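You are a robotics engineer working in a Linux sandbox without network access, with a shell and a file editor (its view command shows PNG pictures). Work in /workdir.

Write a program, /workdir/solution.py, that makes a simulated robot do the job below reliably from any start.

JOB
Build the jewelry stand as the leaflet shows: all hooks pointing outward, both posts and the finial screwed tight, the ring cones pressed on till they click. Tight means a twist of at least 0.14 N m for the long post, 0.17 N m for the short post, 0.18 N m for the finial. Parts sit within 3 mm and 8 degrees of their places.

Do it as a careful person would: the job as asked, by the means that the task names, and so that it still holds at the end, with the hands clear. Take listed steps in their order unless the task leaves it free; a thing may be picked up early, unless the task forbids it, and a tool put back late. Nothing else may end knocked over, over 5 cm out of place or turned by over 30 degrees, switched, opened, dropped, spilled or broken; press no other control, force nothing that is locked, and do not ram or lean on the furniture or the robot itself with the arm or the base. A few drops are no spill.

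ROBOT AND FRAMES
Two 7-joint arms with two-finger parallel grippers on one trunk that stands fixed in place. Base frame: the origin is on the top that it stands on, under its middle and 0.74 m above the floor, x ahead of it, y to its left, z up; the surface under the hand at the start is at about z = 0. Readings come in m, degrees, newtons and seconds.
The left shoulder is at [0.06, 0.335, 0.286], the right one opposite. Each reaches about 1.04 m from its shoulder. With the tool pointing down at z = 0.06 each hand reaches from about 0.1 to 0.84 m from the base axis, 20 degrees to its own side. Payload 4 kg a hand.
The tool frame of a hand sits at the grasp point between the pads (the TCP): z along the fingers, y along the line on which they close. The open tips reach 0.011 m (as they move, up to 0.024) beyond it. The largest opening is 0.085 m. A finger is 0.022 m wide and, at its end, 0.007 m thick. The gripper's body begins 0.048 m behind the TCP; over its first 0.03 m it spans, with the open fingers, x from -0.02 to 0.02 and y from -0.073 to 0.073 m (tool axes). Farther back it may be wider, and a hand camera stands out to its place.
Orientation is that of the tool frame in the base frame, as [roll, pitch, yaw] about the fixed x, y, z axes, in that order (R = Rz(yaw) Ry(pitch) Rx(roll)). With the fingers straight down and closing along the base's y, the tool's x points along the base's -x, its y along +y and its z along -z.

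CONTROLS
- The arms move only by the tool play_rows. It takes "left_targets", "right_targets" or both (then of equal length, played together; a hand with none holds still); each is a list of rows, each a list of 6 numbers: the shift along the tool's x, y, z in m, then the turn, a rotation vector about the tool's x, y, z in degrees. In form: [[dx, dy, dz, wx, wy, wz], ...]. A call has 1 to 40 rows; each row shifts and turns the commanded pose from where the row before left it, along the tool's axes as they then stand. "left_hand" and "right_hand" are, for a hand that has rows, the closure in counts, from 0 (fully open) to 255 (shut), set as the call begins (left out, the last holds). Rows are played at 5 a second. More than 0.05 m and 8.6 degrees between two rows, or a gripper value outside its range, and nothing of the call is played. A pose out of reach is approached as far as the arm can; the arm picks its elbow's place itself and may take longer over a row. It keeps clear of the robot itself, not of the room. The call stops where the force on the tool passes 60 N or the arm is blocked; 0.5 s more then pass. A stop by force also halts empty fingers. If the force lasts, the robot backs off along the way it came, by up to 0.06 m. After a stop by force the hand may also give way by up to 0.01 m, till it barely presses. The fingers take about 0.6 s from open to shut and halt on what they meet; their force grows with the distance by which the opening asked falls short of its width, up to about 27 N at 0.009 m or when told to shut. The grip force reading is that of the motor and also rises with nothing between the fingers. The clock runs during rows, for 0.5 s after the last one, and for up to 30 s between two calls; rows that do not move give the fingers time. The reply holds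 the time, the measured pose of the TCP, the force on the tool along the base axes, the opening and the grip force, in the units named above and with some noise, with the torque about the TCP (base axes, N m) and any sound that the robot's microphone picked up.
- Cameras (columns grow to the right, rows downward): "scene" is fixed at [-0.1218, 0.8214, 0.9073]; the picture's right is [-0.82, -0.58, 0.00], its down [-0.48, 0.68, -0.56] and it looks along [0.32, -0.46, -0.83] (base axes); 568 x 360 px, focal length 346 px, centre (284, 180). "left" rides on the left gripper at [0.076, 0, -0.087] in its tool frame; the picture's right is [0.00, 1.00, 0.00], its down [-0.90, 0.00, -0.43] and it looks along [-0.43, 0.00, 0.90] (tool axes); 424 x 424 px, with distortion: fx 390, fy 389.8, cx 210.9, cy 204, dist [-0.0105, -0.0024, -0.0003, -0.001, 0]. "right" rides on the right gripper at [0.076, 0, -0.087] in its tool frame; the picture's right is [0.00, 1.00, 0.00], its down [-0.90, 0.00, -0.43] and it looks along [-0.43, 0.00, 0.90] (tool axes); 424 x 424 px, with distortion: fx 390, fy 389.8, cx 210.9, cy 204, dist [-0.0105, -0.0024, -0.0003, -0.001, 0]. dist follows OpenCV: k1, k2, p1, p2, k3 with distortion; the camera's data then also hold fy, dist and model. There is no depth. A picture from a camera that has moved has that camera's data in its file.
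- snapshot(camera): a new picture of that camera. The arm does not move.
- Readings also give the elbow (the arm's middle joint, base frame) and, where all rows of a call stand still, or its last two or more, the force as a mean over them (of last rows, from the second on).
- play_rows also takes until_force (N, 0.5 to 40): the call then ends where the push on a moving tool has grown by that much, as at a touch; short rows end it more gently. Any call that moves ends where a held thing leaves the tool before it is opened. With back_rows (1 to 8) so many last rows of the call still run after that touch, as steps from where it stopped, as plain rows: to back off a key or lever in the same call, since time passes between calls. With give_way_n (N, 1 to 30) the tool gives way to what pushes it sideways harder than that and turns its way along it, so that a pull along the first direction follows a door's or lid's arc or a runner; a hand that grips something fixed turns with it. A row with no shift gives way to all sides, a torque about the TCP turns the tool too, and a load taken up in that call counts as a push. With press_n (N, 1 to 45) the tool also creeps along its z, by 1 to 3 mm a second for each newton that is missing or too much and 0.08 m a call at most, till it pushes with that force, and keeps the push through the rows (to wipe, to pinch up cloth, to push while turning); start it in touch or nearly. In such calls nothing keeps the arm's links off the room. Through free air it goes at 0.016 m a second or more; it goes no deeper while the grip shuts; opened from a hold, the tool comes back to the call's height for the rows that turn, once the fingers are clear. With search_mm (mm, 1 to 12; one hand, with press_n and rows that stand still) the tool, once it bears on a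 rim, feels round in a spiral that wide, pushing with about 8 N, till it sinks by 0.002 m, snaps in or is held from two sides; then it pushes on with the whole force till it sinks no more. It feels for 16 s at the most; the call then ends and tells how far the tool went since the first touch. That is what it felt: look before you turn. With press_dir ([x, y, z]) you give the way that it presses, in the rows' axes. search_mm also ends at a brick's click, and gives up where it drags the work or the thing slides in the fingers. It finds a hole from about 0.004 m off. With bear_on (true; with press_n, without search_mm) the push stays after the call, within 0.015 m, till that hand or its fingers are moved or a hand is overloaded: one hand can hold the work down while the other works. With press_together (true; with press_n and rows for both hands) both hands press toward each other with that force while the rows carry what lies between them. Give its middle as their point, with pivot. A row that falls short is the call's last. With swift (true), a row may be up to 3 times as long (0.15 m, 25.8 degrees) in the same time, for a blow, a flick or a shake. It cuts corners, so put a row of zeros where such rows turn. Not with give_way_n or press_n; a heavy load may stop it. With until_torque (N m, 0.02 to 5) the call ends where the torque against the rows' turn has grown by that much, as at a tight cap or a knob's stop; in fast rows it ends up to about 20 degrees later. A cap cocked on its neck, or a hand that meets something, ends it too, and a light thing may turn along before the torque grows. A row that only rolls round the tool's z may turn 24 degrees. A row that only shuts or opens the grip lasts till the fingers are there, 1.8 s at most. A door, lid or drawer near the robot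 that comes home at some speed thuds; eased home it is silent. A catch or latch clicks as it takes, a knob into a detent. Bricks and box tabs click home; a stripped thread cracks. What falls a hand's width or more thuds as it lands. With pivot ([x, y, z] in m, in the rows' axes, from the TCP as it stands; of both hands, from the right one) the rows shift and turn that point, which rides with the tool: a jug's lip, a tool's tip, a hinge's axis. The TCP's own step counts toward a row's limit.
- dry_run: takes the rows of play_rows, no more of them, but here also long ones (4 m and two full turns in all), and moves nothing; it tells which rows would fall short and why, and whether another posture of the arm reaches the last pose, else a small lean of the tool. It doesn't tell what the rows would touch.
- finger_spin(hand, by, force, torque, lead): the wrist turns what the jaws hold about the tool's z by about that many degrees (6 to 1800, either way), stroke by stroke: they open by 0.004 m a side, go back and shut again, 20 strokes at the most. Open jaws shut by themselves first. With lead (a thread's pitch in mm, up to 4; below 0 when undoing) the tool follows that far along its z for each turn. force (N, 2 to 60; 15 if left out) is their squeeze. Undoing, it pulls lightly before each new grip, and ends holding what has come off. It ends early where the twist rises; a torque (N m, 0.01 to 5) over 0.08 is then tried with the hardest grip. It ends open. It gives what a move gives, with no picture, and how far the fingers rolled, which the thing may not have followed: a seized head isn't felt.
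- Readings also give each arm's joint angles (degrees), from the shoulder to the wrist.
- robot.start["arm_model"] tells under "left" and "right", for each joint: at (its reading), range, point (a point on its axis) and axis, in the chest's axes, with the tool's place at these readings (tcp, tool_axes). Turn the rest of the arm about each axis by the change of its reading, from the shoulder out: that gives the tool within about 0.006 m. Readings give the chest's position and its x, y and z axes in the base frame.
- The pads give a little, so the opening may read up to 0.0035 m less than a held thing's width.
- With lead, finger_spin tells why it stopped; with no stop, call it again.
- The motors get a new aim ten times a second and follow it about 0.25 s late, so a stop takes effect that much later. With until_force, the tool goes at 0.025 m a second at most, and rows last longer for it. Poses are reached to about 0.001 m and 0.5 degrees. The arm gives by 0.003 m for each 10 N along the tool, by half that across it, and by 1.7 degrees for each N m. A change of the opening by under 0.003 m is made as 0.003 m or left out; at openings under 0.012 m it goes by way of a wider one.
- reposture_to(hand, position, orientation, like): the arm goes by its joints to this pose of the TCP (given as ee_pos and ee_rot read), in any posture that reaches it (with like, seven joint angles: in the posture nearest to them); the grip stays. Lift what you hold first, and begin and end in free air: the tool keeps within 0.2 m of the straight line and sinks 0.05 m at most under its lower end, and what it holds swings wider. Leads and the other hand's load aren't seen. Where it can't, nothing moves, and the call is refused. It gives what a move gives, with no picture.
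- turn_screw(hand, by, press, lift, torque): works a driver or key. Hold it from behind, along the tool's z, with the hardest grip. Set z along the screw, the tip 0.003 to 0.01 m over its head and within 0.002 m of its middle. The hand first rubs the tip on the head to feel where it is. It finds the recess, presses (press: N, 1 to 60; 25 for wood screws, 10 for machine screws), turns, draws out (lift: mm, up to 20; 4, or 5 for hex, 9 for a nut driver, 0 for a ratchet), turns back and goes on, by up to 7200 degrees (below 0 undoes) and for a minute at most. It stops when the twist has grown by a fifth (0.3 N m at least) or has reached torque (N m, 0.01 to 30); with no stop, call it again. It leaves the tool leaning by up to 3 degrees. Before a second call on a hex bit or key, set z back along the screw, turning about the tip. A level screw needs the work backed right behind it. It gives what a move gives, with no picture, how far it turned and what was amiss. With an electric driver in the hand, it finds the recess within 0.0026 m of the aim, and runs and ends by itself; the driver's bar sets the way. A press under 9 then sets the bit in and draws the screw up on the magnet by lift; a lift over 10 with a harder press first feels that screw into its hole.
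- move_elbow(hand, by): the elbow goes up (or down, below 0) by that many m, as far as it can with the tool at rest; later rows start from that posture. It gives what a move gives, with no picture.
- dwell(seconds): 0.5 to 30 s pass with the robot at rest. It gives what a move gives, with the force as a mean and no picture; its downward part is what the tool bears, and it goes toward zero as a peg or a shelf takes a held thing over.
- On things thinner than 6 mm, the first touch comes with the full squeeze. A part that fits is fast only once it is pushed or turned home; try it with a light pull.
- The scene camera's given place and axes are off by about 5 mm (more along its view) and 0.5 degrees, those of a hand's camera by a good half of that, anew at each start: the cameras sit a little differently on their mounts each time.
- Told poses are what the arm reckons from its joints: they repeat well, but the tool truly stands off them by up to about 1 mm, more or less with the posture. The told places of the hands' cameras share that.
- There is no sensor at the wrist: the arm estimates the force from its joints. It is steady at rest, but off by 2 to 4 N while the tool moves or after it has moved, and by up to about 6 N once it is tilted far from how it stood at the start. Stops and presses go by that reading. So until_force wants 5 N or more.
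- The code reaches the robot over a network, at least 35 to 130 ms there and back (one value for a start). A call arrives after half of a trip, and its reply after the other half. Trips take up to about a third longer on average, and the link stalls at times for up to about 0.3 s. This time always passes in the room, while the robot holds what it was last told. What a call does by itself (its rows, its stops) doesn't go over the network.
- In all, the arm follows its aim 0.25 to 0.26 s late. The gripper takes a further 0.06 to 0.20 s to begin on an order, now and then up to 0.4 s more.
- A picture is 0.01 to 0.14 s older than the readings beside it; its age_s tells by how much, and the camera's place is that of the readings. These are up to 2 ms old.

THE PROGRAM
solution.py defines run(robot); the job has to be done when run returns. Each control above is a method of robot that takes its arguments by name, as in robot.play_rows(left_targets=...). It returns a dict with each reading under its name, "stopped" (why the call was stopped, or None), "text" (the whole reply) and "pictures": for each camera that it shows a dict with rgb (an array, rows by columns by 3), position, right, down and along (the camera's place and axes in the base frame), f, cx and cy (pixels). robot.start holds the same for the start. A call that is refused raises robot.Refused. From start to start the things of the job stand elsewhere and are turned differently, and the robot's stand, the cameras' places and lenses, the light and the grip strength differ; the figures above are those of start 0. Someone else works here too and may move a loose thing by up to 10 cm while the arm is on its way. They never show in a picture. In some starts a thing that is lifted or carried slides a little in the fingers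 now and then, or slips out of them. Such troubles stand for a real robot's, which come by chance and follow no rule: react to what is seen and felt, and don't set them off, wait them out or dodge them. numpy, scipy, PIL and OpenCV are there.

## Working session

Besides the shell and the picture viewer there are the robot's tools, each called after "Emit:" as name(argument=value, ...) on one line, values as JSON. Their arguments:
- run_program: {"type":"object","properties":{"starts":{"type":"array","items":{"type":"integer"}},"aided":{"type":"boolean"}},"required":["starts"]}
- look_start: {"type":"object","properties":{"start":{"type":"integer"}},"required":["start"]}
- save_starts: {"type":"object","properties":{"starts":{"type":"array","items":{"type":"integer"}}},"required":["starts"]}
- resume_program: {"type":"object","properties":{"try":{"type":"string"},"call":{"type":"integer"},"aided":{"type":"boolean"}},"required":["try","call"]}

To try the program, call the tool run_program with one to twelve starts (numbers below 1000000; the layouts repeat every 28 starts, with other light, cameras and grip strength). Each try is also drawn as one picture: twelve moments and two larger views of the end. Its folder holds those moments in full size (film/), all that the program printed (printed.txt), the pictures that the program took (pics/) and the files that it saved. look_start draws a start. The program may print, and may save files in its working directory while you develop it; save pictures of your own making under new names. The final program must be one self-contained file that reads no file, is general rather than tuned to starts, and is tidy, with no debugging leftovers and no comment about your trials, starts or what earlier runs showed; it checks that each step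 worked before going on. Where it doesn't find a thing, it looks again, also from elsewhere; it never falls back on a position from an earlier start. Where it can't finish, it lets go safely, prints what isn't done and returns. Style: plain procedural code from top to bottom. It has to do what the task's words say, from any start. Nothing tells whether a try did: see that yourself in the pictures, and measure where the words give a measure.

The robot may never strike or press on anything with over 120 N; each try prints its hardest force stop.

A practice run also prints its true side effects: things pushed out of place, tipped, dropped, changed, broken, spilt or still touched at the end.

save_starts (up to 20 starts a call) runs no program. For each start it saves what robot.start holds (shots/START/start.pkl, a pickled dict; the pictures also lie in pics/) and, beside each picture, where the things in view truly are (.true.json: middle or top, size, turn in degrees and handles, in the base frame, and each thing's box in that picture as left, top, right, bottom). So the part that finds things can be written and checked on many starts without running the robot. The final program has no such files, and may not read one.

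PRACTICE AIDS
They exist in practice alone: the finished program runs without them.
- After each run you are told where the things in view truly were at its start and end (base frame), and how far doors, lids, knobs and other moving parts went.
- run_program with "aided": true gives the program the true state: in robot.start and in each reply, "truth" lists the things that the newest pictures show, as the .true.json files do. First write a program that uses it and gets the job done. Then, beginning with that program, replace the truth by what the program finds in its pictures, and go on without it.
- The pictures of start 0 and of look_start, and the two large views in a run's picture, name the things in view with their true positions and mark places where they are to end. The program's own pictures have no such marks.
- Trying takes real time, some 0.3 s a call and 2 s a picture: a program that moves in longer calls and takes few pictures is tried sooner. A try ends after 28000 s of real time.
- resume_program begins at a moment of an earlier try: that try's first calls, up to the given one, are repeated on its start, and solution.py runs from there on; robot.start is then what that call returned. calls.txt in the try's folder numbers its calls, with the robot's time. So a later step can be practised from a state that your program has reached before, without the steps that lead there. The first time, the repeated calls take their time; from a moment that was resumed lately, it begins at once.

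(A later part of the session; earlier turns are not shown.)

```bash
cd /workdir && cat src/j_building.py src/k_run.py
```

```text
# ---------------------------------------------------------------- building the stand

STEPS = ["mirror", "dish", "cone", "long post", "six-way hub", "long hook", "short post", "four-way hub", "short hook", "finial"]
SEATS = {
    "mirror": [shift(SLOT[0] / 1000, SLOT[1] / 1000, SLAB_TOP) @ turn("z", yaw) for yaw in (0, 180)],
    "dish": [shift(RING[0] / 1000, RING[1] / 1000, SLAB_TOP)],
    "cone": [shift(x / 1000, y / 1000, SLAB_TOP) for x, y in PEGS],
    "long post": [shift(z=SLAB_TOP)],
    "six-way hub": [shift(z=0.088) @ turn("z", yaw) for yaw in range(0, 360, 60)],
    "long hook": [turn("z", yaw) @ shift(0.04, 0, 0.101) for yaw in range(0, 360, 60)],
    "short post": [shift(z=0.114)],
    "four-way hub": [shift(z=0.154) @ turn("z", yaw) for yaw in range(0, 360, 90)],
    "short hook": [turn("z", yaw) @ shift(0.04, 0, 0.167) for yaw in range(0, 360, 90)],
    "finial": [shift(z=0.18)],
}
ENTRY = {"mirror": 0.014, "dish": 0.006, "cone": 0.007, "long post": 0.012, "short post": 0.012, "finial": 0.012,
         "six-way hub": 0.038, "four-way hub": 0.038, "long hook": 0.0115, "short hook": 0.0115}
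SCREWED = ("long post", "short post", "finial")
STANDS_PROUD = {"long post": 0.005, "short post": 0.005, "finial": 0.0075, "cone": 0.0015}
PITCH, TIGHT = 1.25, 0.26
CLAMPED = {"short post": "six-way hub", "finial": "four-way hub"}
DRAG = {"six-way hub": 0.5, "four-way hub": 6}
CARRIER = {"long hook": "six-way hub", "short hook": "four-way hub"}


def open_seats(kind):
    """The poses that are still to be filled by a part of this kind; those of hooks go with their hub."""
    seats = [state["slab"]["pose"] @ seat for seat in SEATS[kind]]
    if kind in CARRIER:
        hub = fitted(CARRIER[kind])[0]
        seats = [hub["pose"] @ inverse(SEATS[hub["kind"]][0]) @ seat for seat in SEATS[kind]]
    return [seat for seat in seats if all(gap(seat, thing["pose"])[0] > 0.015 for thing in fitted(kind))]


def nearest_seat(kind, pose):
    options = [option for seat in open_seats(kind) for option in alike(kind, seat, 2)]
    return min(options, key=lambda option: np.dot(gap(option, pose), [1000, 1]))


def insert(held, seat, attempt):
    """Lowers the held part into its seat, feeling for it if need be; tells whether it went in.

    A hook is tried a little to either side instead, because rubbing on its socket would turn the hub."""
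    hand, kind, entry = held["hand"], held["kind"], ENTRY[held["kind"]]
    stop = STANDS_PROUD.get(kind, 0)
    sidesteps = [(0, 1.2, -1.2), (0.6, -0.6, 2.2, -2.2), (0,)][attempt] if kind in CARRIER else (0,)

    def height():
        note("at", (tool_pose(hand) @ held["grip"])[:3, 3] - seat[:3, 3])
        return (tool_pose(hand) @ held["grip"])[2, 3] - seat[2, 3] - stop

    move(hand, raised(seat @ inverse(held["grip"]), entry + 0.014), step=0.012)
    for sidestep in sidesteps:
        tool = seat @ shift(y=sidestep / 1000) @ inverse(held["grip"])
        if not move(hand, raised(tool, entry + 0.004), step=0.003, until_force=8 if sidestep == sidesteps[0] else 30)["stopped"]:
            move(hand, *[raised(tool, entry - depth / 1000) for depth in range(-2, 4)], raised(tool, stop - 0.003), step=0.002, until_force=7)
        if height() < entry - stop - 0.002:
            break
    else:
        if len(sidesteps) > 1:
            return False
    slid = np.clip(height() + stop - entry - 0.0005, 0, 0.005) * (kind in SCREWED)
    entry, stop = entry + slid, stop + slid
    for _ in range(2):
        if height() < 0.0025:
            break
        play(hand, [STILL] * 10, press_n=8, press_dir=(-tool[2, :3]).tolist(), search_mm=3 + 2 * attempt)
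        if height() > entry - stop - 0.002:
            break
    aside = np.linalg.norm((tool_pose(hand) @ held["grip"] - seat)[:2, 3])
    return height() < 0.0025 and (aside < 0.006 or "snap" in state["heard"])


def screw_tight(part):
    """Turns a part down its thread till it bears, then tightens it; gives the twist that was reached."""
    state["held"], rolled, reached, torque = None, 0, 0, TIGHT
    for _ in range(9):
        reply = call("finger_spin", hand=part["hand"], by=1100, torque=0.1, lead=PITCH)
        rolled += reply.get("fingers rolled", 0)
        if "twist" in str(reply["stopped"]):
            if "twist" in str(call("finger_spin", hand=part["hand"], by=60, torque=torque)["stopped"]):
                return torque
            reached, torque = 0.1, max(torque - 0.02, 0.21)
        if rolled > 2800:
            break
    return reached


def press_on(hand, spot, force, step=0.0015):
    """Presses straight down on a spot with shut fingers."""
    if opening(hand) > 0.002:
        set_jaws(hand, 0)
    tool = tool_pose(hand)
    lean = -tool[2, :3]
    corner = 0.0053 * lean + [0.00575 * np.clip(lean[0] / 0.3, -1, 1), 0, tip_reach(0) - 0.0053]
    touch = shift(*(spot - apply(tool, corner))) @ tool
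    move(hand, raised(touch, 0.003), step=0.004)
    move(hand, raised(touch, -0.02), step=step, until_force=force)
    note("pressed", tool_pose(hand)[:3, 3] - touch[:3, 3])
    move(hand, raised(touch, 0.02), step=0.008)


def press_cone(cone):
    """Presses on a cone's tip, harder each time, till it clicks; tells whether it did."""
    for force, step in ((22, 0.0015), (36, 0.0015), (40, 0.003)):
        if "snap" not in state["heard"]:
            press_on(cone["hand"], apply(cone["pose"], [0, 0, SHAPE["cone"][0][:, 2].max()]), force, step)
    if "snap" not in state["heard"]: note("NO SNAP")
    return "snap" in state["heard"]


def seen_in_seat(part, views):
    """The pose that some views show for a fitted part: its seat, or stuck above it; None if it is not there."""
    seat, sights = part["pose"], [sight_of(view, part) for view in views]
    match = fit(sights, seat, (0.5, 0.5, 0.7, 2, 2, 3), None, (5, 3, 2))[1]
    guesses = [seat @ shift(z=height) for height in (0.003, 0.006, 0.009, 0.012)]
    guesses += [seat @ turn("x", tilt) @ shift(z=height) for tilt in (15, -15, 30, -30) for height in (0.005, 0.009) if part["kind"] in HOOKS]
    guesses += [seat @ turn("y", tilt) @ shift(z=0.006) for tilt in (8, -8, 16, -16) if part["kind"] == "mirror"]
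    stuck, better, _ = best_fit(sights, guesses, (1, 1, 2, 4, 4, 4), None, (8, 5, 3, 2))
    note("sits", part["kind"], match, "stuck", better, stuck[:3, 3] - seat[:3, 3], gap(stuck, seat)[1])
    if better > max(0.55, match + 0.15) and stuck[2, 3] > seat[2, 3] + 0.002:
        return stuck
    return seat if match > 0.45 else None


def make_sure(part, place):
    """Checks that a part has stayed in its seat, in doubt from two sides, the mirror by its face. A hook that stands proud is pressed down."""
    hand, kind = part["hand"], part["kind"]
    for _ in range(3):
        open_jaws(hand)
        views = [look(hand)]
        track_stand(views[0], part["pose"][:3, 3])
        if kind == "mirror":
            views = [look_at(middle_of(part), 0.27, along=part["pose"][:3, 1])]
        elif seen_in_seat(part, views) is part["pose"]:
            return
        else:
            views.append(look_at(middle_of(part), 0.27))
        track_stand(views[-1], part["pose"][:3, 3])
        pose = seen_in_seat(part, views)
        if pose is None:
            forget(part)
            raise Trouble(f"the {kind} did not stay in its seat")
        if pose is part["pose"] or kind in (*SCREWED, "cone"):
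            return
        if kind not in CARRIER or gap(pose, part["pose"])[1] > 12:
            break
        approach(place)
        press_on(hand, apply(pose, [0, 0, 0.018]), 8)
        rise(hand, 0.03)
    part.update(pose=pose, fitted=False, trust=CERTAIN)
    raise Trouble(f"the {kind} is stuck above its seat")


def fit_part(place):
    """Puts the held part into its seat and makes it fast. One that has slid in the fingers is first gripped anew."""
    held = state["held"]
    hand, kind = held["hand"], held["kind"]
    approach(place)
    state["heard"] = ""
    for attempt in range(3):
        view = look(hand)
        track_stand(view, place["pose"][:3, 3])
        if not measure_grip(view) and kind != "mirror" and held.get("regrips", 0) < 2:
            held.update(grasp=held["grasp"] | {"fits": False}, regrips=held.get("regrips", 0) + 1)
            raise Trouble(f"the {kind} sits badly in the fingers")
        seat = nearest_seat(kind, place["pose"])
        checkpoint("seat")
        if insert(held, seat, attempt):
            break
        move(hand, raised(tool_pose(hand), 0.02), raised(seat @ inverse(held["grip"]), HOVER), step=0.01)
    else:
        held.update(grasp=held["grasp"] | {"fits": kind == "mirror"}, regrips=0)
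        raise Trouble(f"the {kind} does not go into its seat")
    held.update(pose=seat, fitted=True)
    if kind in SCREWED:
        held["twist"] = screw_tight(held)
        note("TWIST", held["twist"])
    let_go(held, 0.072 if kind == "cone" else HOVER)
    if kind == "cone":
        held["clicked"] = press_cone(held)
    make_sure(held, place)
    if held.get("twist") == 0:
        held["fitted"] = False
        raise Trouble(f"the {kind} does not catch its thread")


def turn_hub(hub, angle):
    """Grips a fitted hub from above and turns it, with its hooks, about the post. It is watched, as it may slip in the jaws."""
    goal = hub["pose"] @ turn("z", angle)
    steps = plan(hub, [goal])
    if not steps:
        raise Trouble(f"the {hub['kind']} cannot be reached")
    note("TURN", angle)
    grip(hub, steps[0])
    hand, axis = hub["hand"], hub["pose"][:3, 3]
    for _ in range(4):
        track_hub(look(hand))
        tool, angle = tool_pose(hand), wrap(heading(goal[:3, 0]) - heading(hub["pose"][:3, 0]))
        if abs(angle) < 0.8:
            break
        move(hand, *[about(axis, part) @ tool for part in np.linspace(0, angle, int(abs(angle) / 5) + 2)[1:]])
        move_things(tier(hub), about(axis, heading((tool_pose(hand) @ inverse(tool))[:3, 0])))
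    let_go(hub)
    open_jaws(hand)
    track_stand(look(hand), axis)


def misalignment(hub):
    return wrap(heading(state["slab"]["pose"][:3, 0]) - heading(hub["pose"][:3, 0]), PERIOD[hub["kind"]])


def check_fitted(parts, spot):
    """Makes sure that some fitted parts are all still there; one that several views do not show is struck off."""
    for _ in range(5):
        view = look_at(spot, 0.3)
        track_stand(view, spot)
        parts = [part for part in parts if seen_in_seat(part, [view]) is None]
        if not parts:
            return
    for part in parts:
        forget(part)
    raise Trouble(f"a {parts[0]['kind']} has left its seat")


def align_hub(hub):
    """Turns a hub into line with the slab, allowing for the screw on top to drag it along a little."""
    check_fitted(tier(hub)[1:], apply(hub["pose"], [0, 0, 0.02]))
    hub["turns"], angle = hub.get("turns", 0) + 1, misalignment(hub) + DRAG[hub["kind"]]
    hub["aligned"] = abs(angle) < 0.6 + 0.6 * hub["turns"]
    note("ALIGN", angle)
    if not hub["aligned"]:
        turn_hub(hub, angle)


def deliver(kind):
    """Carries the held part to its seat or to where it is gripped anew."""
    held = state["held"]
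    steps = held["kind"] == kind and plan(held, open_seats(kind))
    if steps and len(steps) == 2:
        return fit_part(steps[1])
    steps = steps or plan(held)
    if not steps:
        state["failed"].clear()
        held["grip"] = inverse(held["grasp"]["tool"])
        raise Trouble(f"there is nowhere to put the {held['kind']}")
    put_down(steps[1])


def helpful_turn(hub, planner):
    """An angle by which to turn a hub so that a plan can be made, or None."""
    parts, period = tier(hub), PERIOD[hub["kind"]]
    for angle in sorted(misalignment(hub) + np.arange(-180, 180, period / 2), key=abs)[1:]:
        change = about(hub["pose"][:3, 3], angle)
        move_things(parts, change)
        steps = planner()
        move_things(parts, inverse(change))
        if steps and plan(hub, [change @ hub["pose"]]):
            return angle
    return None


def pick_cost(thing, things):
    """How hard it would be to pick up a part if only some given things were about."""
    actual, state["things"] = state["things"], things
    steps = plan(thing, least=SQUEEZE)
    state["things"] = actual
    return steps[0]["cost"] + steps[0]["grasp"]["cost"] if steps else np.inf


def cramped_part():
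    """A loose part that the growing stand would box in before its turn has come, and the pick that takes it away; or None."""
    slab = state["slab"]["pose"]
    for thing in loose():
        if thing.get("rescues", 0) < 2 and np.linalg.norm(middle_of(thing) - slab[:3, 3]) < 0.25:
            kinds = STEPS[:STEPS.index(thing["kind"]) + (COUNT[thing["kind"]] > 1)]
            stand = [{"kind": kind, "pose": slab @ seat, "fitted": True} for kind in kinds for seat in SEATS[kind][:COUNT[kind]]]
            later = pick_cost(thing, fitted() + stand)
            steps = later > 150 and later > pick_cost(thing, fitted()) + 100 and plan(thing, least=SQUEEZE)
            thing["rescues"] = thing.get("rescues", 0) + (1 if steps else 2)
            if steps:
                note("RESCUE", thing["kind"], middle_of(thing), later, steps[0]["cost"])
                return thing, steps[0]
    return None


def make_way(thing):
    """For a part that cannot be fitted as things stand: turns its hub, looks at it again, or else gets it out into the open."""
    hub = thing["kind"] in HOOKS and fitted(CARRIER[thing["kind"]])[0]
    angle = hub and plan(thing) and helpful_turn(hub, lambda: plan(thing, open_seats(thing["kind"])))
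    if angle:
        return turn_hub(hub, angle)
    thing["snags"] = thing.get("snags", 0) + 1
    if thing["snags"] % 2:
        state["failed"] = [(hand, tool) for hand, tool in state["failed"] if thing["snags"] % 6 < 5 and gap(tool, thing["pose"])[0] < 0.05]
        view, thing["trust"] = look_at(middle_of(thing), 0.3), thing["trust"] * (thing["trust"] == CERTAIN)
        update_things(view)
        if not thing["trust"]:
            forget(thing)
        return None
    if pick_cost(thing, fitted()) + 100 < pick_cost(thing, state["things"]):
        distances = [(np.linalg.norm(middle_of(other) - middle_of(thing)), other) for other in loose() if other is not thing]
        for distance, other in sorted(distances, key=lambda entry: entry[0]):
            steps = distance < 0.12 and plan(other)
            if steps:
                note("NEIGHBOUR", other["kind"])
                return take(other, steps[0])
    steps, push = plan(thing, least=SQUEEZE), thing["match"] > 0.62 and plan_shove(thing)
    if steps and not (push and thing["snags"] > 4):
        note("SQUEEZE", thing["kind"], steps[0]["cost"])
        return take(thing, steps[0])
    angle = hub and not steps and gap(hub["pose"], thing["pose"])[0] < 0.17 and helpful_turn(hub, lambda: plan(thing, least=SQUEEZE))
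    if angle:
        return turn_hub(hub, angle)
    if push:
        note("SHOVE", thing["kind"], push[2][3][:3, 2:].ravel(), push[2][-1][:3, 3])
        return shove(thing, *push)
    return search_for(thing["kind"])


def fetch(kind):
    """Picks up the part of this kind that is easiest to fit."""
    options = []
    for thing in sorted(loose(kind), key=lambda other: (other is not state["last"], -other["trust"])):
        steps = plan(thing, open_seats(kind))
        if steps:
            options.append((sum(step["cost"] + REGRIP_COST / 2 for step in steps) + 1000 * (1 - thing["match"]), thing, steps))
            if thing is state["last"]:
                break
    if options:
        _, thing, steps = min(options, key=lambda option: option[0])
        note("PLAN", kind, [(s["hand"][0], [i for i, g in enumerate(GRASPS[kind]) if g is s["grasp"]], s["skew"], round(s["cost"]), s["pose"][:2, 3].round(2).tolist()) for s in steps])
        return take(thing, steps[0])
    make_way(min(loose(kind), key=lambda thing: (thing.get("snags", 0), -thing["match"])))
    raise Trouble(f"there was no way to fit a {kind}")


def examine_oddities(kind, views, most):
    """While a part is missing, takes a close look at the things in some views that might be it."""
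    spots = [(match, spot) for view in views for match, odd_kind, spot in view["oddities"] if odd_kind == kind]
    for _ in range(most):
        taken = cKDTree([middle_of(thing) for thing in state["things"]] + state["examined"][-6:])
        spots = [(match, spot) for match, spot in spots if taken.query(spot)[0] > 0.03]
        if spots and missing(kind):
            state["examined"].append(max(spots, key=lambda entry: entry[0])[1])
            examine(kind, state["examined"][-1])


def follow_hint(kind):
    """Looks for a part that has gone missing near where it was last known."""
    spot, views = state["hints"][kind].pop(0), []
    for distance in (0.38, 0.5, 0.45):
        if missing(kind):
            views.append(look_at(spot, distance))
            update_things(views[-1])
    examine_oddities(kind, views, 2)


def search_for(kind):
    """Looks all over the table for a part, then into the corners that those pictures have left out."""
    state["sweeps"] += 1
    views, cells = sweep_table([], state["sweeps"] % 3), WITHIN_REACH[inside(WITHIN_REACH, state["edges"]) > 0.03]
    for view in views:
        update_things(view)
    for _ in range(10):
        for view in views:
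            cells = cells[~well_shown(view, cells) | (pick_pixels(view["pale"], project(view, cells)) > 0)]
        if not missing(kind) or not len(cells):
            break
        spot = cells[np.argmax(cKDTree(cells).query_ball_point(cells, 0.1, return_length=True))]
        cells = cells[np.linalg.norm(cells - spot, axis=1) > 0.12]
        with suppress(Trouble):
            views.append(look_at(spot, 0.4))
            update_things(views[-1])
    examine_oddities(kind, views, 4)
    raise Trouble(f"a {kind} was missing")


def find_stand_again():
    """Finds the slab after it has been shifted."""
    slab = state["slab"]["pose"]
    view = look_at(slab[:3, 3], 0.5)
    free = usable_pixels(view, []) & ~cv2.dilate(tidy(view["brass"] + view["pink"] + view["teal"] > 0.5, 1), disc(2))
    poses = [thing["pose"] @ turn("z", yaw) for thing in search(view, "marble", free) for yaw in (0, 180)]
    pose = min(poses, key=lambda option: np.dot(gap(option, slab), [1000, 1]), default=None)
    if pose is None or gap(pose, slab)[0] > 0.15:
        raise Trouble("the slab is not where it was")
    note("SLAB", pose[:3, 3] - slab[:3, 3], gap(pose, slab))
    guesses = [level(pose @ shift(x=step / 1000) @ inverse(slab), slab[:3, 3]) for step in (0, 20, -20, 40, -40)]
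    fits = [fit_brass(view, fitted(), guess, pose[:3, 3], (5, 5, 0.3, 0.1, 0.1, 2), placed(SHAPE["slab"], slab)) for guess in guesses]
    move_things(fitted(), level(max(fits, key=lambda option: option[1])[0], slab[:3, 3]))
    state["stand lost"] = False
    track_stand(view, pose[:3, 3])


def advance(kind):
    """Does the next thing that is needed to fit a part of this kind."""
    hubs = [hub for hub in fitted(CLAMPED.get(kind)) if not hub.get("aligned")]
    lost = [other for other in STEPS if missing(other) and state["hints"][other]]
    if state["stand lost"]:
        find_stand_again()
    elif state["held"]:
        deliver(kind)
    elif lost:
        follow_hint(lost[0])
    elif cramped := cramped_part():
        take(*cramped)
    elif hubs:
        align_hub(hubs[0])
    elif loose(kind):
        fetch(kind)
    else:
        search_for(kind)


# ---------------------------------------------------------------- the whole job

def unfinished():
    return [kind for kind in STEPS if len(fitted(kind)) < COUNT[kind]]


def inspect_stand():
    """Makes sure that no part has been knocked out of its seat since it was fitted."""
    for kinds in (["mirror", "dish"], ["cone"], ["long hook"], ["short hook"]):
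        check_fitted(fitted(*kinds), np.mean([middle_of(part) for part in fitted(*kinds)], 0))


def build():
    """Works through the leaflet's steps in their order, and gives up at one that takes too many tries."""
    tries = dict.fromkeys(STEPS, 0)
    while True:
        kind = (unfinished() or STEPS[-1:])[0]
        tries[kind] += 1
        if tries[kind] > 50 + 15 * COUNT[kind]:
            raise Trouble(f"no way was found to fit the {kind}")
        checkpoint(kind)
        try:
            if not unfinished():
                return inspect_stand()
            advance(kind)
        except Trouble as trouble:
            note("TROUBLE", trouble)
            tries[kind] += 3


def leave():
    """Sets down what is still held and takes both hands away from the stand."""
    for attempt in range(6):
        try:
            if state["held"] and attempt < 3:
                deliver(None)
            elif state["held"]:
                put_down_here()
            for hand in HANDS:
                park(hand)
            return
        except Trouble as trouble:
            print(f"While leaving: {trouble}.")


def run(robot):
    views = begin(robot)
    try:
        survey(views)
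        build()
    except Trouble as trouble:
        print(f"Stopped: {trouble}.")
    leave()
    faults = [f"{COUNT[kind] - len(fitted(kind))} x {kind} not fitted" for kind in unfinished()]
    faults += [f"{part['kind']} not tight" for part in fitted(*SCREWED) if part.get("twist", 0) < 0.2]
    faults += ["a cone did not click" for cone in fitted("cone") if not cone.get("clicked")]
    print("Not done: " + ", ".join(faults) + "." if faults else "The stand is built.")
```

```bash
cd /workdir && cat src/a_base.py src/d_room.py src/e_motion.py
```

```text
from contextlib import suppress
from itertools import islice, takewhile

import cv2
import numpy as np
from scipy.spatial import ConvexHull, cKDTree
from scipy.spatial.transform import Rotation

HANDS = ("left", "right")
OTHER = {"left": "right", "right": "left"}
SHOULDER = {"left": np.array([0.06, 0.33, 0.286]), "right": np.array([0.06, -0.33, 0.286])}
JOINT_SIGN = {"left": np.array([-1, 1, 1, 1, 1, 1, 1]), "right": np.array([1, 1, -1, 1, -1, 1, -1])}
UPPER_ARM, FOREARM, WRIST_TO_TCP = 0.4208, 0.3144, 0.3095
OPEN = 0.0853
STILL = [0.0] * 6
RANDOM = np.random.default_rng(0)

state = {}


# ---------------------------------------------------------------- poses

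def shift(x=0.0, y=0.0, z=0.0):
    pose = np.eye(4)
    pose[:3, 3] = x, y, z
    return pose


def turn(axis, degrees):
    i, j = {"x": (1, 2), "y": (2, 0), "z": (0, 1)}[axis]
    cos, sin = np.cos(np.radians(degrees)), np.sin(np.radians(degrees))
    pose = np.eye(4)
    pose[i, i], pose[i, j], pose[j, i], pose[j, j] = cos, -sin, sin, cos
    return pose


def make_pose(position, axes):
    pose = np.eye(4)
    pose[:3, :3], pose[:3, 3] = axes, position
    return pose


def inverse(pose):
    return make_pose(-pose[:3, :3].T @ pose[:3, 3], pose[:3, :3].T)


def apply(pose, points):
    return np.asarray(points) @ pose[:3, :3].T + pose[:3, 3]


def twist_pose(twist):
    return make_pose(twist[:3], Rotation.from_rotvec(twist[3:]).as_matrix())


def gap(a, b):
    """Distance in metres and angle in degrees between two poses."""
    cos = (np.trace(a[:3, :3].T @ b[:3, :3]) - 1) / 2
    return np.linalg.norm(a[:3, 3] - b[:3, 3]), np.degrees(np.arccos(np.clip(cos, -1, 1)))


def heading(vector):
    return np.degrees(np.arctan2(vector[1], vector[0]))


def wrap(degrees, period=360):
    return (degrees + period / 2) % period - period / 2


# ---------------------------------------------------------------- arm kinematics

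def arm_chain(hand, joints):
    """Elbow, wrist and tool pose for joint angles that are all counted about +z and +y."""
    upper = shift(*SHOULDER[hand]) @ turn("z", joints[0]) @ turn("y", joints[1]) @ shift(z=UPPER_ARM)
    lower = upper @ turn("z", joints[2]) @ turn("y", joints[3]) @ shift(z=FOREARM)
    tool = lower @ turn("z", joints[4]) @ turn("y", joints[5]) @ turn("z", joints[6] + 180) @ shift(z=WRIST_TO_TCP)
    return upper[:3, 3], lower[:3, 3], tool


def freedom(joints):
    """How far, in degrees, postures are from the singular ones, in which the arm cannot tell the force on its tool."""
    return np.hypot(joints[..., 5], np.minimum(np.abs(joints[..., 1]), np.abs(np.abs(joints[..., 4]) - 90)))


def solve_arm(hand, tools, room=6):
    """For each of many tool poses, the two elbow-up postures; NaN where out of reach or too near the wrist's limits."""
    reach = tools[:, :3, 3] - WRIST_TO_TCP * tools[:, :3, 2] - SHOULDER[hand]
    span = np.linalg.norm(reach, axis=1)
    bend = np.arccos(np.clip((span ** 2 - UPPER_ARM ** 2 - FOREARM ** 2) / (2 * UPPER_ARM * FOREARM), -1, 1))
    rise = np.arccos(np.clip((span ** 2 + UPPER_ARM ** 2 - FOREARM ** 2) / (2 * UPPER_ARM * span), -1, 1))
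    swing, lean = np.arctan2(reach[:, 1], reach[:, 0]), np.arccos(reach[:, 2] / span) - rise
    wrist = Rotation.from_euler("ZY", np.c_[swing, lean + bend]).as_matrix().transpose(0, 2, 1) @ tools[:, :3, :3]
    first = np.degrees(np.c_[swing, lean, 0 * lean, bend, np.arctan2(wrist[:, 1, 2], wrist[:, 0, 2]),
                             np.arccos(wrist[:, 2, 2].clip(-1, 1)), np.arctan2(-wrist[:, 2, 1], wrist[:, 2, 0])])
    both = np.stack([first, wrap(first * [1, 1, 1, 1, 1, -1, 1] + [0, 0, 0, 0, 180, 0, 180])], 1)
    usable = (np.abs(both[..., 4:]) < np.array([175, 117, 175]) - room).all(2) & (np.abs(span - 0.4895) < 0.2375)[:, None]
    return np.where((usable & (freedom(both) > 15))[..., None], both, np.nan)


def postures(hand, tool, room=10):
    return sorted([joints for joints in solve_arm(hand, tool[None], room)[0] if np.isfinite(joints[0])], key=lambda joints: abs(joints[4]))


# ---------------------------------------------------------------- the room: table edges, the leaflet and low clutter

def grid(step, *heights):
    return np.stack(np.meshgrid(np.arange(-0.4, 1.1, step), np.arange(-1.2, 1.2, step), heights), -1).reshape(-1, 3)


def balls(points, radius):
    return np.c_[points, np.full(len(points), radius)]


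def column(start, end, radius):
    return balls(np.linspace(start, end, 24), radius)


ROBOT_BODY = np.vstack([balls(skin([lathe((0, 50), (45, 50)), block(-100, 67, -27, 27, 45, 106)], 0.008), 0.004),
                        column((0, 0, 0.1), (-0.25, 0, 0.8), 0.035),
                        *[column(SHOULDER[hand] * [1, 1, 0], SHOULDER[hand], 0.05) for hand in HANDS]])
FEET = cKDTree([(0, 0), SHOULDER["left"][:2], SHOULDER["right"][:2]])
FINE_GRID = grid(0.004, 0.001)
WITHIN_REACH = np.array([cell for cell in grid(0.02, 0) if 0.06 < FEET.query(cell[:2])[0] < 0.8])


def bare_table(view):
    return tidy((view["table"] > 0.5) & view["free"], 4)


def widen_table(view):
    """Adds what a view shows of the table to its known outline. Past the outline there may be a wall, except behind the robot."""
    shown = back_project(view, np.argwhere(bare_table(view)[::3, ::3])[:, ::-1] * 3.0, 0)[:, :2]
    points = np.vstack([state["table"], shown[np.linalg.norm(shown, axis=1) < 1.5]])
    hull = ConvexHull(points)
    state["table"], state["edges"] = points[hull.vertices], hull.equations
    state["walls"] = hull.equations[hull.equations[:, 0] > -0.6]


def inside(points, edges):
    """How far some points lie inside the nearest of some edges."""
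    return -(points[:, :2] @ edges[:, :2].T + edges[:, 2]).max(1)


def map_leaflet(views):
    """Places the leaflet, as an obstacle, on the large patch of the table that is always hidden by something pale."""
    cells, slab = grid(0.01, 0), state["slab"]["pose"]
    local = np.abs(apply(inverse(slab), cells))
    cells = cells[(inside(cells, state["edges"]) > 0.03) & (local[:, :2] > [0.17, 0.09]).any(1) & (local.max(1) < 0.55)]
    hidden, bare = np.zeros((2, len(cells)), bool)
    for view in views:
        hidden |= pick_pixels(view["free"] & view["pale"], project(view, cells)) > 0
        bare |= pick_pixels(view["free"] & ~cv2.dilate(view["pale"], disc(1)), project(view, cells)) > 0
    cells = cells[hidden & ~bare & (FEET.query(cells[:, :2])[0] > 0.14)]
    crowd = cKDTree(cells).query_ball_point(cells, 0.12, return_length=True)
    if len(cells) == 0 or crowd.max() < 150:
        return
    core = cells[crowd > 0.8 * crowd.max()].mean(0)
    cells, options = cells[np.linalg.norm(cells - core, axis=1) < 0.28], []
    for yaw in heading(core - slab[:3, 3]) + np.arange(-50, 50):
        local = apply(turn("z", -yaw), cells)
        front = np.percentile(local[:, 0], 1.5)
        foot = local[local[:, 0] < front + 0.03, 1]
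        options.append((len(foot), turn("z", yaw) @ shift(front, np.median(foot))))
    pose = max(options, key=lambda option: option[0])[1]
    pose = fit([(view, "marble", LEAFLET, view["free"]) for view in views], pose, (10, 10, 0.1, 0.1, 0.1, 3), reaches=(16, 10, 5))[0]
    state["leaflet"] = apply(pose, skin(LEAFLET, 0.012))


def map_clutter(view):
    """Notes where a view shows something low on the table that is not a known part, such as a rack."""
    known = silhouette(view, [solid for thing in state["things"] for solid in placed(SHAPE[thing["kind"]], thing["pose"])])
    coloured = (sum(view[colour] for colour in ("wood", "metal", "pink", "teal")) > 0.5) & ~cv2.dilate(known, disc(5))
    stray = tidy(coloured, 2) | tidy(view["wood"] > 0.5, 3)
    near = np.flatnonzero(np.abs(FINE_GRID[:, :2] - view["eye"][:2, 3]).max(1) < 0.45)
    on_slab = (np.abs(apply(inverse(state["slab"]["pose"]), FINE_GRID[near])[:, :2]) < [0.15, 0.07]).all(1)
    near = near[(inside(FINE_GRID[near], state["edges"]) > 0.02) & ~on_slab]
    low, high = project(view, FINE_GRID[near]), project(view, FINE_GRID[near] + [0, 0, 0.013])
    usable = view["free"] & ~view["pale"] & (stray | ~known)
    shown = (pick_pixels(usable, low) > 0) & (pick_pixels(usable, high) > 0)
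    state["clutter"][near[shown]] = (pick_pixels(stray, low) & pick_pixels(stray, high))[shown]


def obstacles(without=None):
    """Everything to keep clear of but the arms, as points with a radius."""
    clutter = FINE_GRID[state["clutter"]]
    groups = [balls(state["leaflet"], 0.006), balls(clutter + [0, 0, 0.008], 0.002), balls(clutter + [0, 0, 0.016], 0.002)]
    groups += [balls(apply(thing["pose"], SKIN[thing["kind"]]), 0.0005) for thing in state["things"]
               if thing is not without and thing is not state["held"]]
    return np.vstack([ROBOT_BODY, *groups])


def with_other_arm(points, hand, joints=None):
    """Adds the other arm to some obstacles: in a given posture, or else parked."""
    other = OTHER[hand]
    elbow, wrist, tool = arm_chain(other, state["rest"][other] if joints is None else joints)
    return np.vstack([points, column(SHOULDER[other], elbow, 0.055), column(elbow, wrist, 0.055), column(wrist, tool[:3, 3], 0.1)])


def hand_shape(width, load=()):
    """The hand at an opening, with the solids that it holds: corners, boxes and the margins that they need."""
    solids = pads(width) + finger_links(width) + HAND_BODY + list(load)
    margins = np.array([0.0] * 2 + [0.001] * 4 + [0.004] * len(HAND_BODY) + [0.0] * len(load))
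    low, high = np.array([solid.min(0) for solid in solids]), np.array([solid.max(0) for solid in solids])
    return {"corners": np.vstack(solids), "corner margins": np.repeat(margins, [len(solid) for solid in solids]),
            "middles": (low + high) / 2, "halves": (high - low) / 2, "margins": margins}


def floor_room(tools, shape):
    """The room that a hand has above the table, counted five times over as the table's height is well known."""
    heights = tools[..., 2, :3] @ shape["corners"].T + tools[..., 2, 3:]
    return 5 * (heights - shape["corner margins"] - 0.001).min(-1)


def clearance(tool, shape, points, links=()):
    """The room in metres, up to 0.03, that a hand and some points on its arm have at a pose."""
    corners = apply(tool, shape["corners"])
    room = min(0.03, floor_room(tool, shape), inside(corners, state["walls"]).min())
    high = points[points[:, 2] > 0.1]
    for link in links:
        room = min(room, (np.linalg.norm(high[:, :3] - link, axis=1) - high[:, 3]).min() - 0.05, inside(link[None], state["walls"])[0] - 0.05)
    points = points[points[:, 2] + points[:, 3] > corners[:, 2].min() - 0.03]
    points = points[np.abs(points[:, 0] - tool[0, 3]) < 0.45]
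    local = (points[:, :3] - tool[:3, 3]) @ tool[:3, :3]
    near = (np.abs(local[:, 0]) < 0.13 + points[:, 3]) & (np.abs(local[:, 1]) < 0.11 + points[:, 3]) & (local[:, 2] < 0.15)
    local, radii = local[near].T.copy(), points[near, 3]
    for middle, half, margin in zip(shape["middles"], shape["halves"], shape["margins"]):
        beyond = np.abs(local - middle[:, None]) - half[:, None]
        distances = np.sqrt((np.maximum(beyond, 0) ** 2).sum(0)) + np.minimum(beyond.max(0), 0)
        room = min(room, (distances - radii).min(initial=1) - margin)
    return room


def posture_clearance(hand, joints, shape, points):
    elbow, wrist, tool = arm_chain(hand, joints)
    return clearance(tool, shape, points, (elbow, (elbow + wrist) / 2, (elbow + 3 * wrist) / 4))


# ---------------------------------------------------------------- moving

class Trouble(Exception):
    """A step did not go as planned."""


class Blocked(Trouble):
    """The arm cannot get to a place this way."""


def tool_pose(hand):
    reading = state["reading"]
    return make_pose(reading[hand + "_ee_pos"], Rotation.from_euler("xyz", reading[hand + "_ee_rot"], degrees=True).as_matrix())


def joints_of(hand):
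    return np.array(state["reading"][hand + "_joint angles"]) * JOINT_SIGN[hand]


def opening(hand):
    return state["reading"][hand + "_gripper_width"]


def call(control, **arguments):
    """Runs one of the robot's controls, and notes sounds and the loss of a held part."""
    try:
        reply = state["reading"] = getattr(state["robot"], control)(**arguments)
    except state["robot"].Refused as refusal:
        raise Blocked(f"{control} was refused: {refusal}") from refusal
    state["heard"] += str(reply.get("heard", ""))
    held = state["held"]
    if held and opening(held["hand"]) < 0.002:
        state["held"], held["pose"] = None, tool_pose(held["hand"]) @ held["grip"]
        forget(held)
        open_jaws(held["hand"])
        raise Trouble(f"the {held['kind']} slipped out of the fingers")
    if held and "left the" in str(reply["stopped"]):
        call("dwell", seconds=0.5)
        held.update(width=opening(held["hand"]), grasp=held["grasp"] | {"fits": False})
        raise Trouble(f"the {held['kind']} slipped and hangs in the fingers")
    return reply


def play(hand, rows, width=None, **options):
    if width is not None:
        options[hand + "_hand"] = int(np.clip(round(255 * (1 - width / OPEN)), 0, 255))
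    return call("play_rows", **{hand + "_targets": rows}, **options)


def set_jaws(hand, width):
    play(hand, [STILL], width)


def open_jaws(hand):
    if opening(hand) < OPEN - 0.002:
        set_jaws(hand, OPEN)


def move(hand, *poses, step=0.04, **options):
    """Moves the tool in straight lines through some poses."""
    start, rows = tool_pose(hand), []
    for goal in poses:
        distance, angle = gap(start, goal)
        count = int(np.ceil(max(distance / step, angle / 7, 1)))
        spin = Rotation.from_matrix(start[:3, :3].T @ goal[:3, :3]).as_rotvec() / count
        for i in range(count):
            axes = start[:3, :3] @ Rotation.from_rotvec(i * spin).as_matrix()
            rows.append([float(value) for value in (*(axes.T @ (goal[:3, 3] - start[:3, 3]) / count), *np.degrees(spin))])
        start = goal
    for first in range(0, len(rows), 40):
        if play(hand, rows[first:first + 40], **options)["stopped"]:
            break
    return state["reading"]


def raised(pose, height):
    return shift(z=height) @ pose


def carried_shape(hand):
    held = state["held"]
    return hand_shape(opening(hand), placed(SHAPE[held["kind"]], held["grip"]) if held and held["hand"] == hand else ())


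def effort(hand, joints):
    """How much it takes to get to a posture, in degrees of the joint that has farthest to go."""
    return np.abs(joints - joints_of(hand)).max() + 80 * (OTHER[hand] not in state["parked"])


def higher(hand, joints, height, position=None):
    """A posture like a given one, with the tool some height above where it is, or above some position."""
    tool = arm_chain(hand, joints)[2]
    options = postures(hand, raised(tool if position is None else make_pose(position, tool[:3, :3]), height), room=2)
    return min(options, key=lambda option: np.abs(option - joints).max(), default=joints)


def line(start, end):
    return np.linspace(start, end, int(np.abs(end - start).max() / 3) + 3)


def grown_way(hand, start, goal, is_clear):
    """The stops on a way between two postures, found by growing a tree of upward and random moves from each; or None."""
    trees = [[[start]], [[goal]]]
    low, high = [min(start[0], goal[0]) - 30, -25, 0, 20, -160, -108, -160], [max(start[0], goal[0]) + 30, 70, 0, 135, 160, 108, 160]

    def grow(tree, target, most):
        branch = min(tree, key=lambda stops: np.abs((stops[-1] - target) * [3, 3, 0, 2, 1, 2, 0.5]).sum())
        steps = list(takewhile(is_clear, line(branch[-1], target)[1:most]))
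        tree += [branch + steps[-1:]] * bool(steps)
        return branch + steps[-1:]

    for tree, end in zip(trees, (start, goal)):
        for height in np.arange(0.06, 0.45, 0.06):
            grow(tree, higher(hand, end, height), None)
    for side, boldness in [(0, 1), (1, 1), (0, 0.2), (1, 0.2)] * 300:
        known_stop = trees[side][RANDOM.integers(len(trees[side]))][-1]
        first = grow(trees[side], known_stop + boldness * (RANDOM.uniform(low, high) - known_stop), 16)
        second = grow(trees[1 - side], first[-1], None)
        if np.allclose(first[-1], second[-1]):
            stops, way = (first + second[-2::-1])[::1 - 2 * side], [start]
            while len(stops) > 1:
                stops = stops[next(i for i in range(len(stops) - 1, 0, -1) if i == 1 or all(map(is_clear, line(stops[0], stops[i])[1:]))):]
                way.append(stops[0])
            return way[1:-1]
    return None


def routes(hand, goal):
    """Series of postures by which the arm gets to a goal posture without touching anything, the low and roomy ones first."""
    start, shape, points = joints_of(hand), carried_shape(hand), with_other_arm(obstacles(), hand, joints_of(OTHER[hand]))
    at_ends = [(end, posture_clearance(hand, end, shape, points)) for end in (start, goal)]
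    ends = np.array([arm_chain(hand, joints)[2][:3, 3] for joints in (start, goal)])

    def folded(joints, lean, bend):
        return np.array([joints[0], lean, 0, bend, 0, 170 - lean - bend, joints[6]])

    def is_clear(joints, needed):
        needed = min(needed, *[room - 0.003 + 0.001 * np.abs(joints - end).max() for end, room in at_ends])
        over_table = not state["held"] or inside(arm_chain(hand, joints)[2][None, :3, 3], state["edges"])[0] > min(0.05, inside(ends, state["edges"]).min() - 0.01)
        return over_table and freedom(joints) > min(13, freedom(start) - 2) and posture_clearance(hand, joints, shape, points) >= needed

    def along_line(height, stops, bow):
        parts = np.arange(1, stops + 1) / (stops + 1)
        aside = bow * np.cross(ends[1] - ends[0], [0, 0, 1])
        return [higher(hand, start + part * (goal - start), height, ends[0] + part * (ends[1] - ends[0]) + np.sin(np.pi * part) * aside) for part in parts]

    def legs(way):
        return [line(a, b) for a, b in zip([start, *way], [*way, goal])]

    def pieces(way):
        return [joints for leg in legs(way) if np.ptp(leg, axis=0).max() > 0.1 for joints in straight_pieces(hand, leg)]

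    low = [[]] + [along_line(height, stops, bow) for height in (0.015, 0.05) for stops in (1, 3) for bow in (0, 0.25, -0.25)]
    ways = [[higher(hand, (start + goal) / 2, height)] for height in (0.04, 0.12)] + [along_line(0.12, stops, 0) for stops in (1, 3)]
    for height in (0.08, 0.16, 0.26):
        first, last = higher(hand, start, height), higher(hand, goal, height)
        ways += [[first], [last], [first, last], [first, higher(hand, (first + last) / 2, height, ends.mean(0)), last]]
    for lean, bend in ((20, 85), (0, 85), (-20, 100)):
        middle = [folded(start, lean, bend), folded(goal, lean, bend)]
        ways += [middle[:1], middle[1:], middle, [higher(hand, start, 0.12), *middle, higher(hand, goal, 0.12)]]
    for needed, group in ((0.02, low), (0.012, low), (0.02, ways), (0.008, ways)):
        for way in group:
            samples = np.vstack([leg[1:] for leg in legs(way)])
            if all(is_clear(joints, needed) for offset in range(4) for joints in samples[offset::4]):
                yield pieces(way)
    for needed, rise_by in ((0.02, 0.15), (0.014, 0.3), (0.008, 0.5)):
        floor, ceiling = min(ends[:, 2].min() - 0.005, 0.1), ends[:, 2].max() + rise_by
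        way = grown_way(hand, start, goal, lambda joints: floor < arm_chain(hand, joints)[2][2, 3] < ceiling and is_clear(joints, needed))
        note("GROWN", needed, way and len(way))
        if way is not None:
            yield pieces(way)


def straight_pieces(hand, leg):
    """Splits a series of postures where the tool would swing wide or dip; gives the end of each piece."""
    path = np.array([arm_chain(hand, joints)[2][:3, 3] for joints in leg])
    swing = np.linalg.norm(path - np.linspace(path[0], path[-1], len(path)), axis=1).max()
    if len(leg) < 4 or (swing < 0.16 and path[:, 2].min() > path[[0, -1], 2].min() - 0.03):
        return [leg[-1]]
    return straight_pieces(hand, leg[:len(leg) // 2 + 1]) + straight_pieces(hand, leg[len(leg) // 2:])


def go_to_posture(hand, joints, splits=3):
    """Moves the arm by its joints; a move that the robot refuses as a whole is made in halves."""
    tool = arm_chain(hand, joints)[2]
    try:
        call("reposture_to", hand=hand, position=tool[:3, 3].tolist(), like=(joints * JOINT_SIGN[hand]).tolist(),
             orientation=Rotation.from_matrix(tool[:3, :3]).as_euler("xyz", degrees=True).tolist())
    except Blocked:
        if not splits:
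            raise
        go_to_posture(hand, (joints_of(hand) + joints) / 2, splits - 1)
        go_to_posture(hand, joints, splits - 1)
    distance, angle = gap(tool, tool_pose(hand))
    if distance > 0.01 or angle > 3:
        raise Blocked(f"the {hand} arm did not arrive: {state['reading']['stopped']}")


def travel(hand, goal):
    """Takes the arm to a posture; where a way fails, it tries another."""
    for attempt in range(3):
        way = next(islice(routes(hand, goal), 2 * attempt, None), None)
        if way is None:
            break
        try:
            for joints in way:
                go_to_posture(hand, joints)
            return
        except Blocked as trouble:
            note("travel", trouble)
    raise Blocked(f"the {hand} arm finds no clear way")


def rest_posture(hand, swing, spin):
    return np.array([np.sign(SHOULDER[hand][1]) * swing, 0, 0, 70, 0, 100, np.clip(spin, -90, 90)])


def park(hand):
    """Raises an arm out of the other one's way."""
    if hand in state["parked"]:
        return
    shape, points = hand_shape(OPEN), obstacles()
    options = [rest_posture(hand, swing, joints_of(hand)[6]) for swing in (60, 40, 20, 0)]
    state["rest"][hand] = max(options, key=lambda joints: posture_clearance(hand, joints, shape, points))
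    travel(hand, state["rest"][hand])
    state["parked"].add(hand)


def use(hand):
    park(OTHER[hand])
    state["parked"].discard(hand)


def look(hand):
    view, held = make_view(hand, state["robot"].snapshot(camera=hand)["pictures"][hand], opening(hand)), state["held"]
    if held:
        held["pose"] = view["tool"] @ held["grip"]
    return view
```

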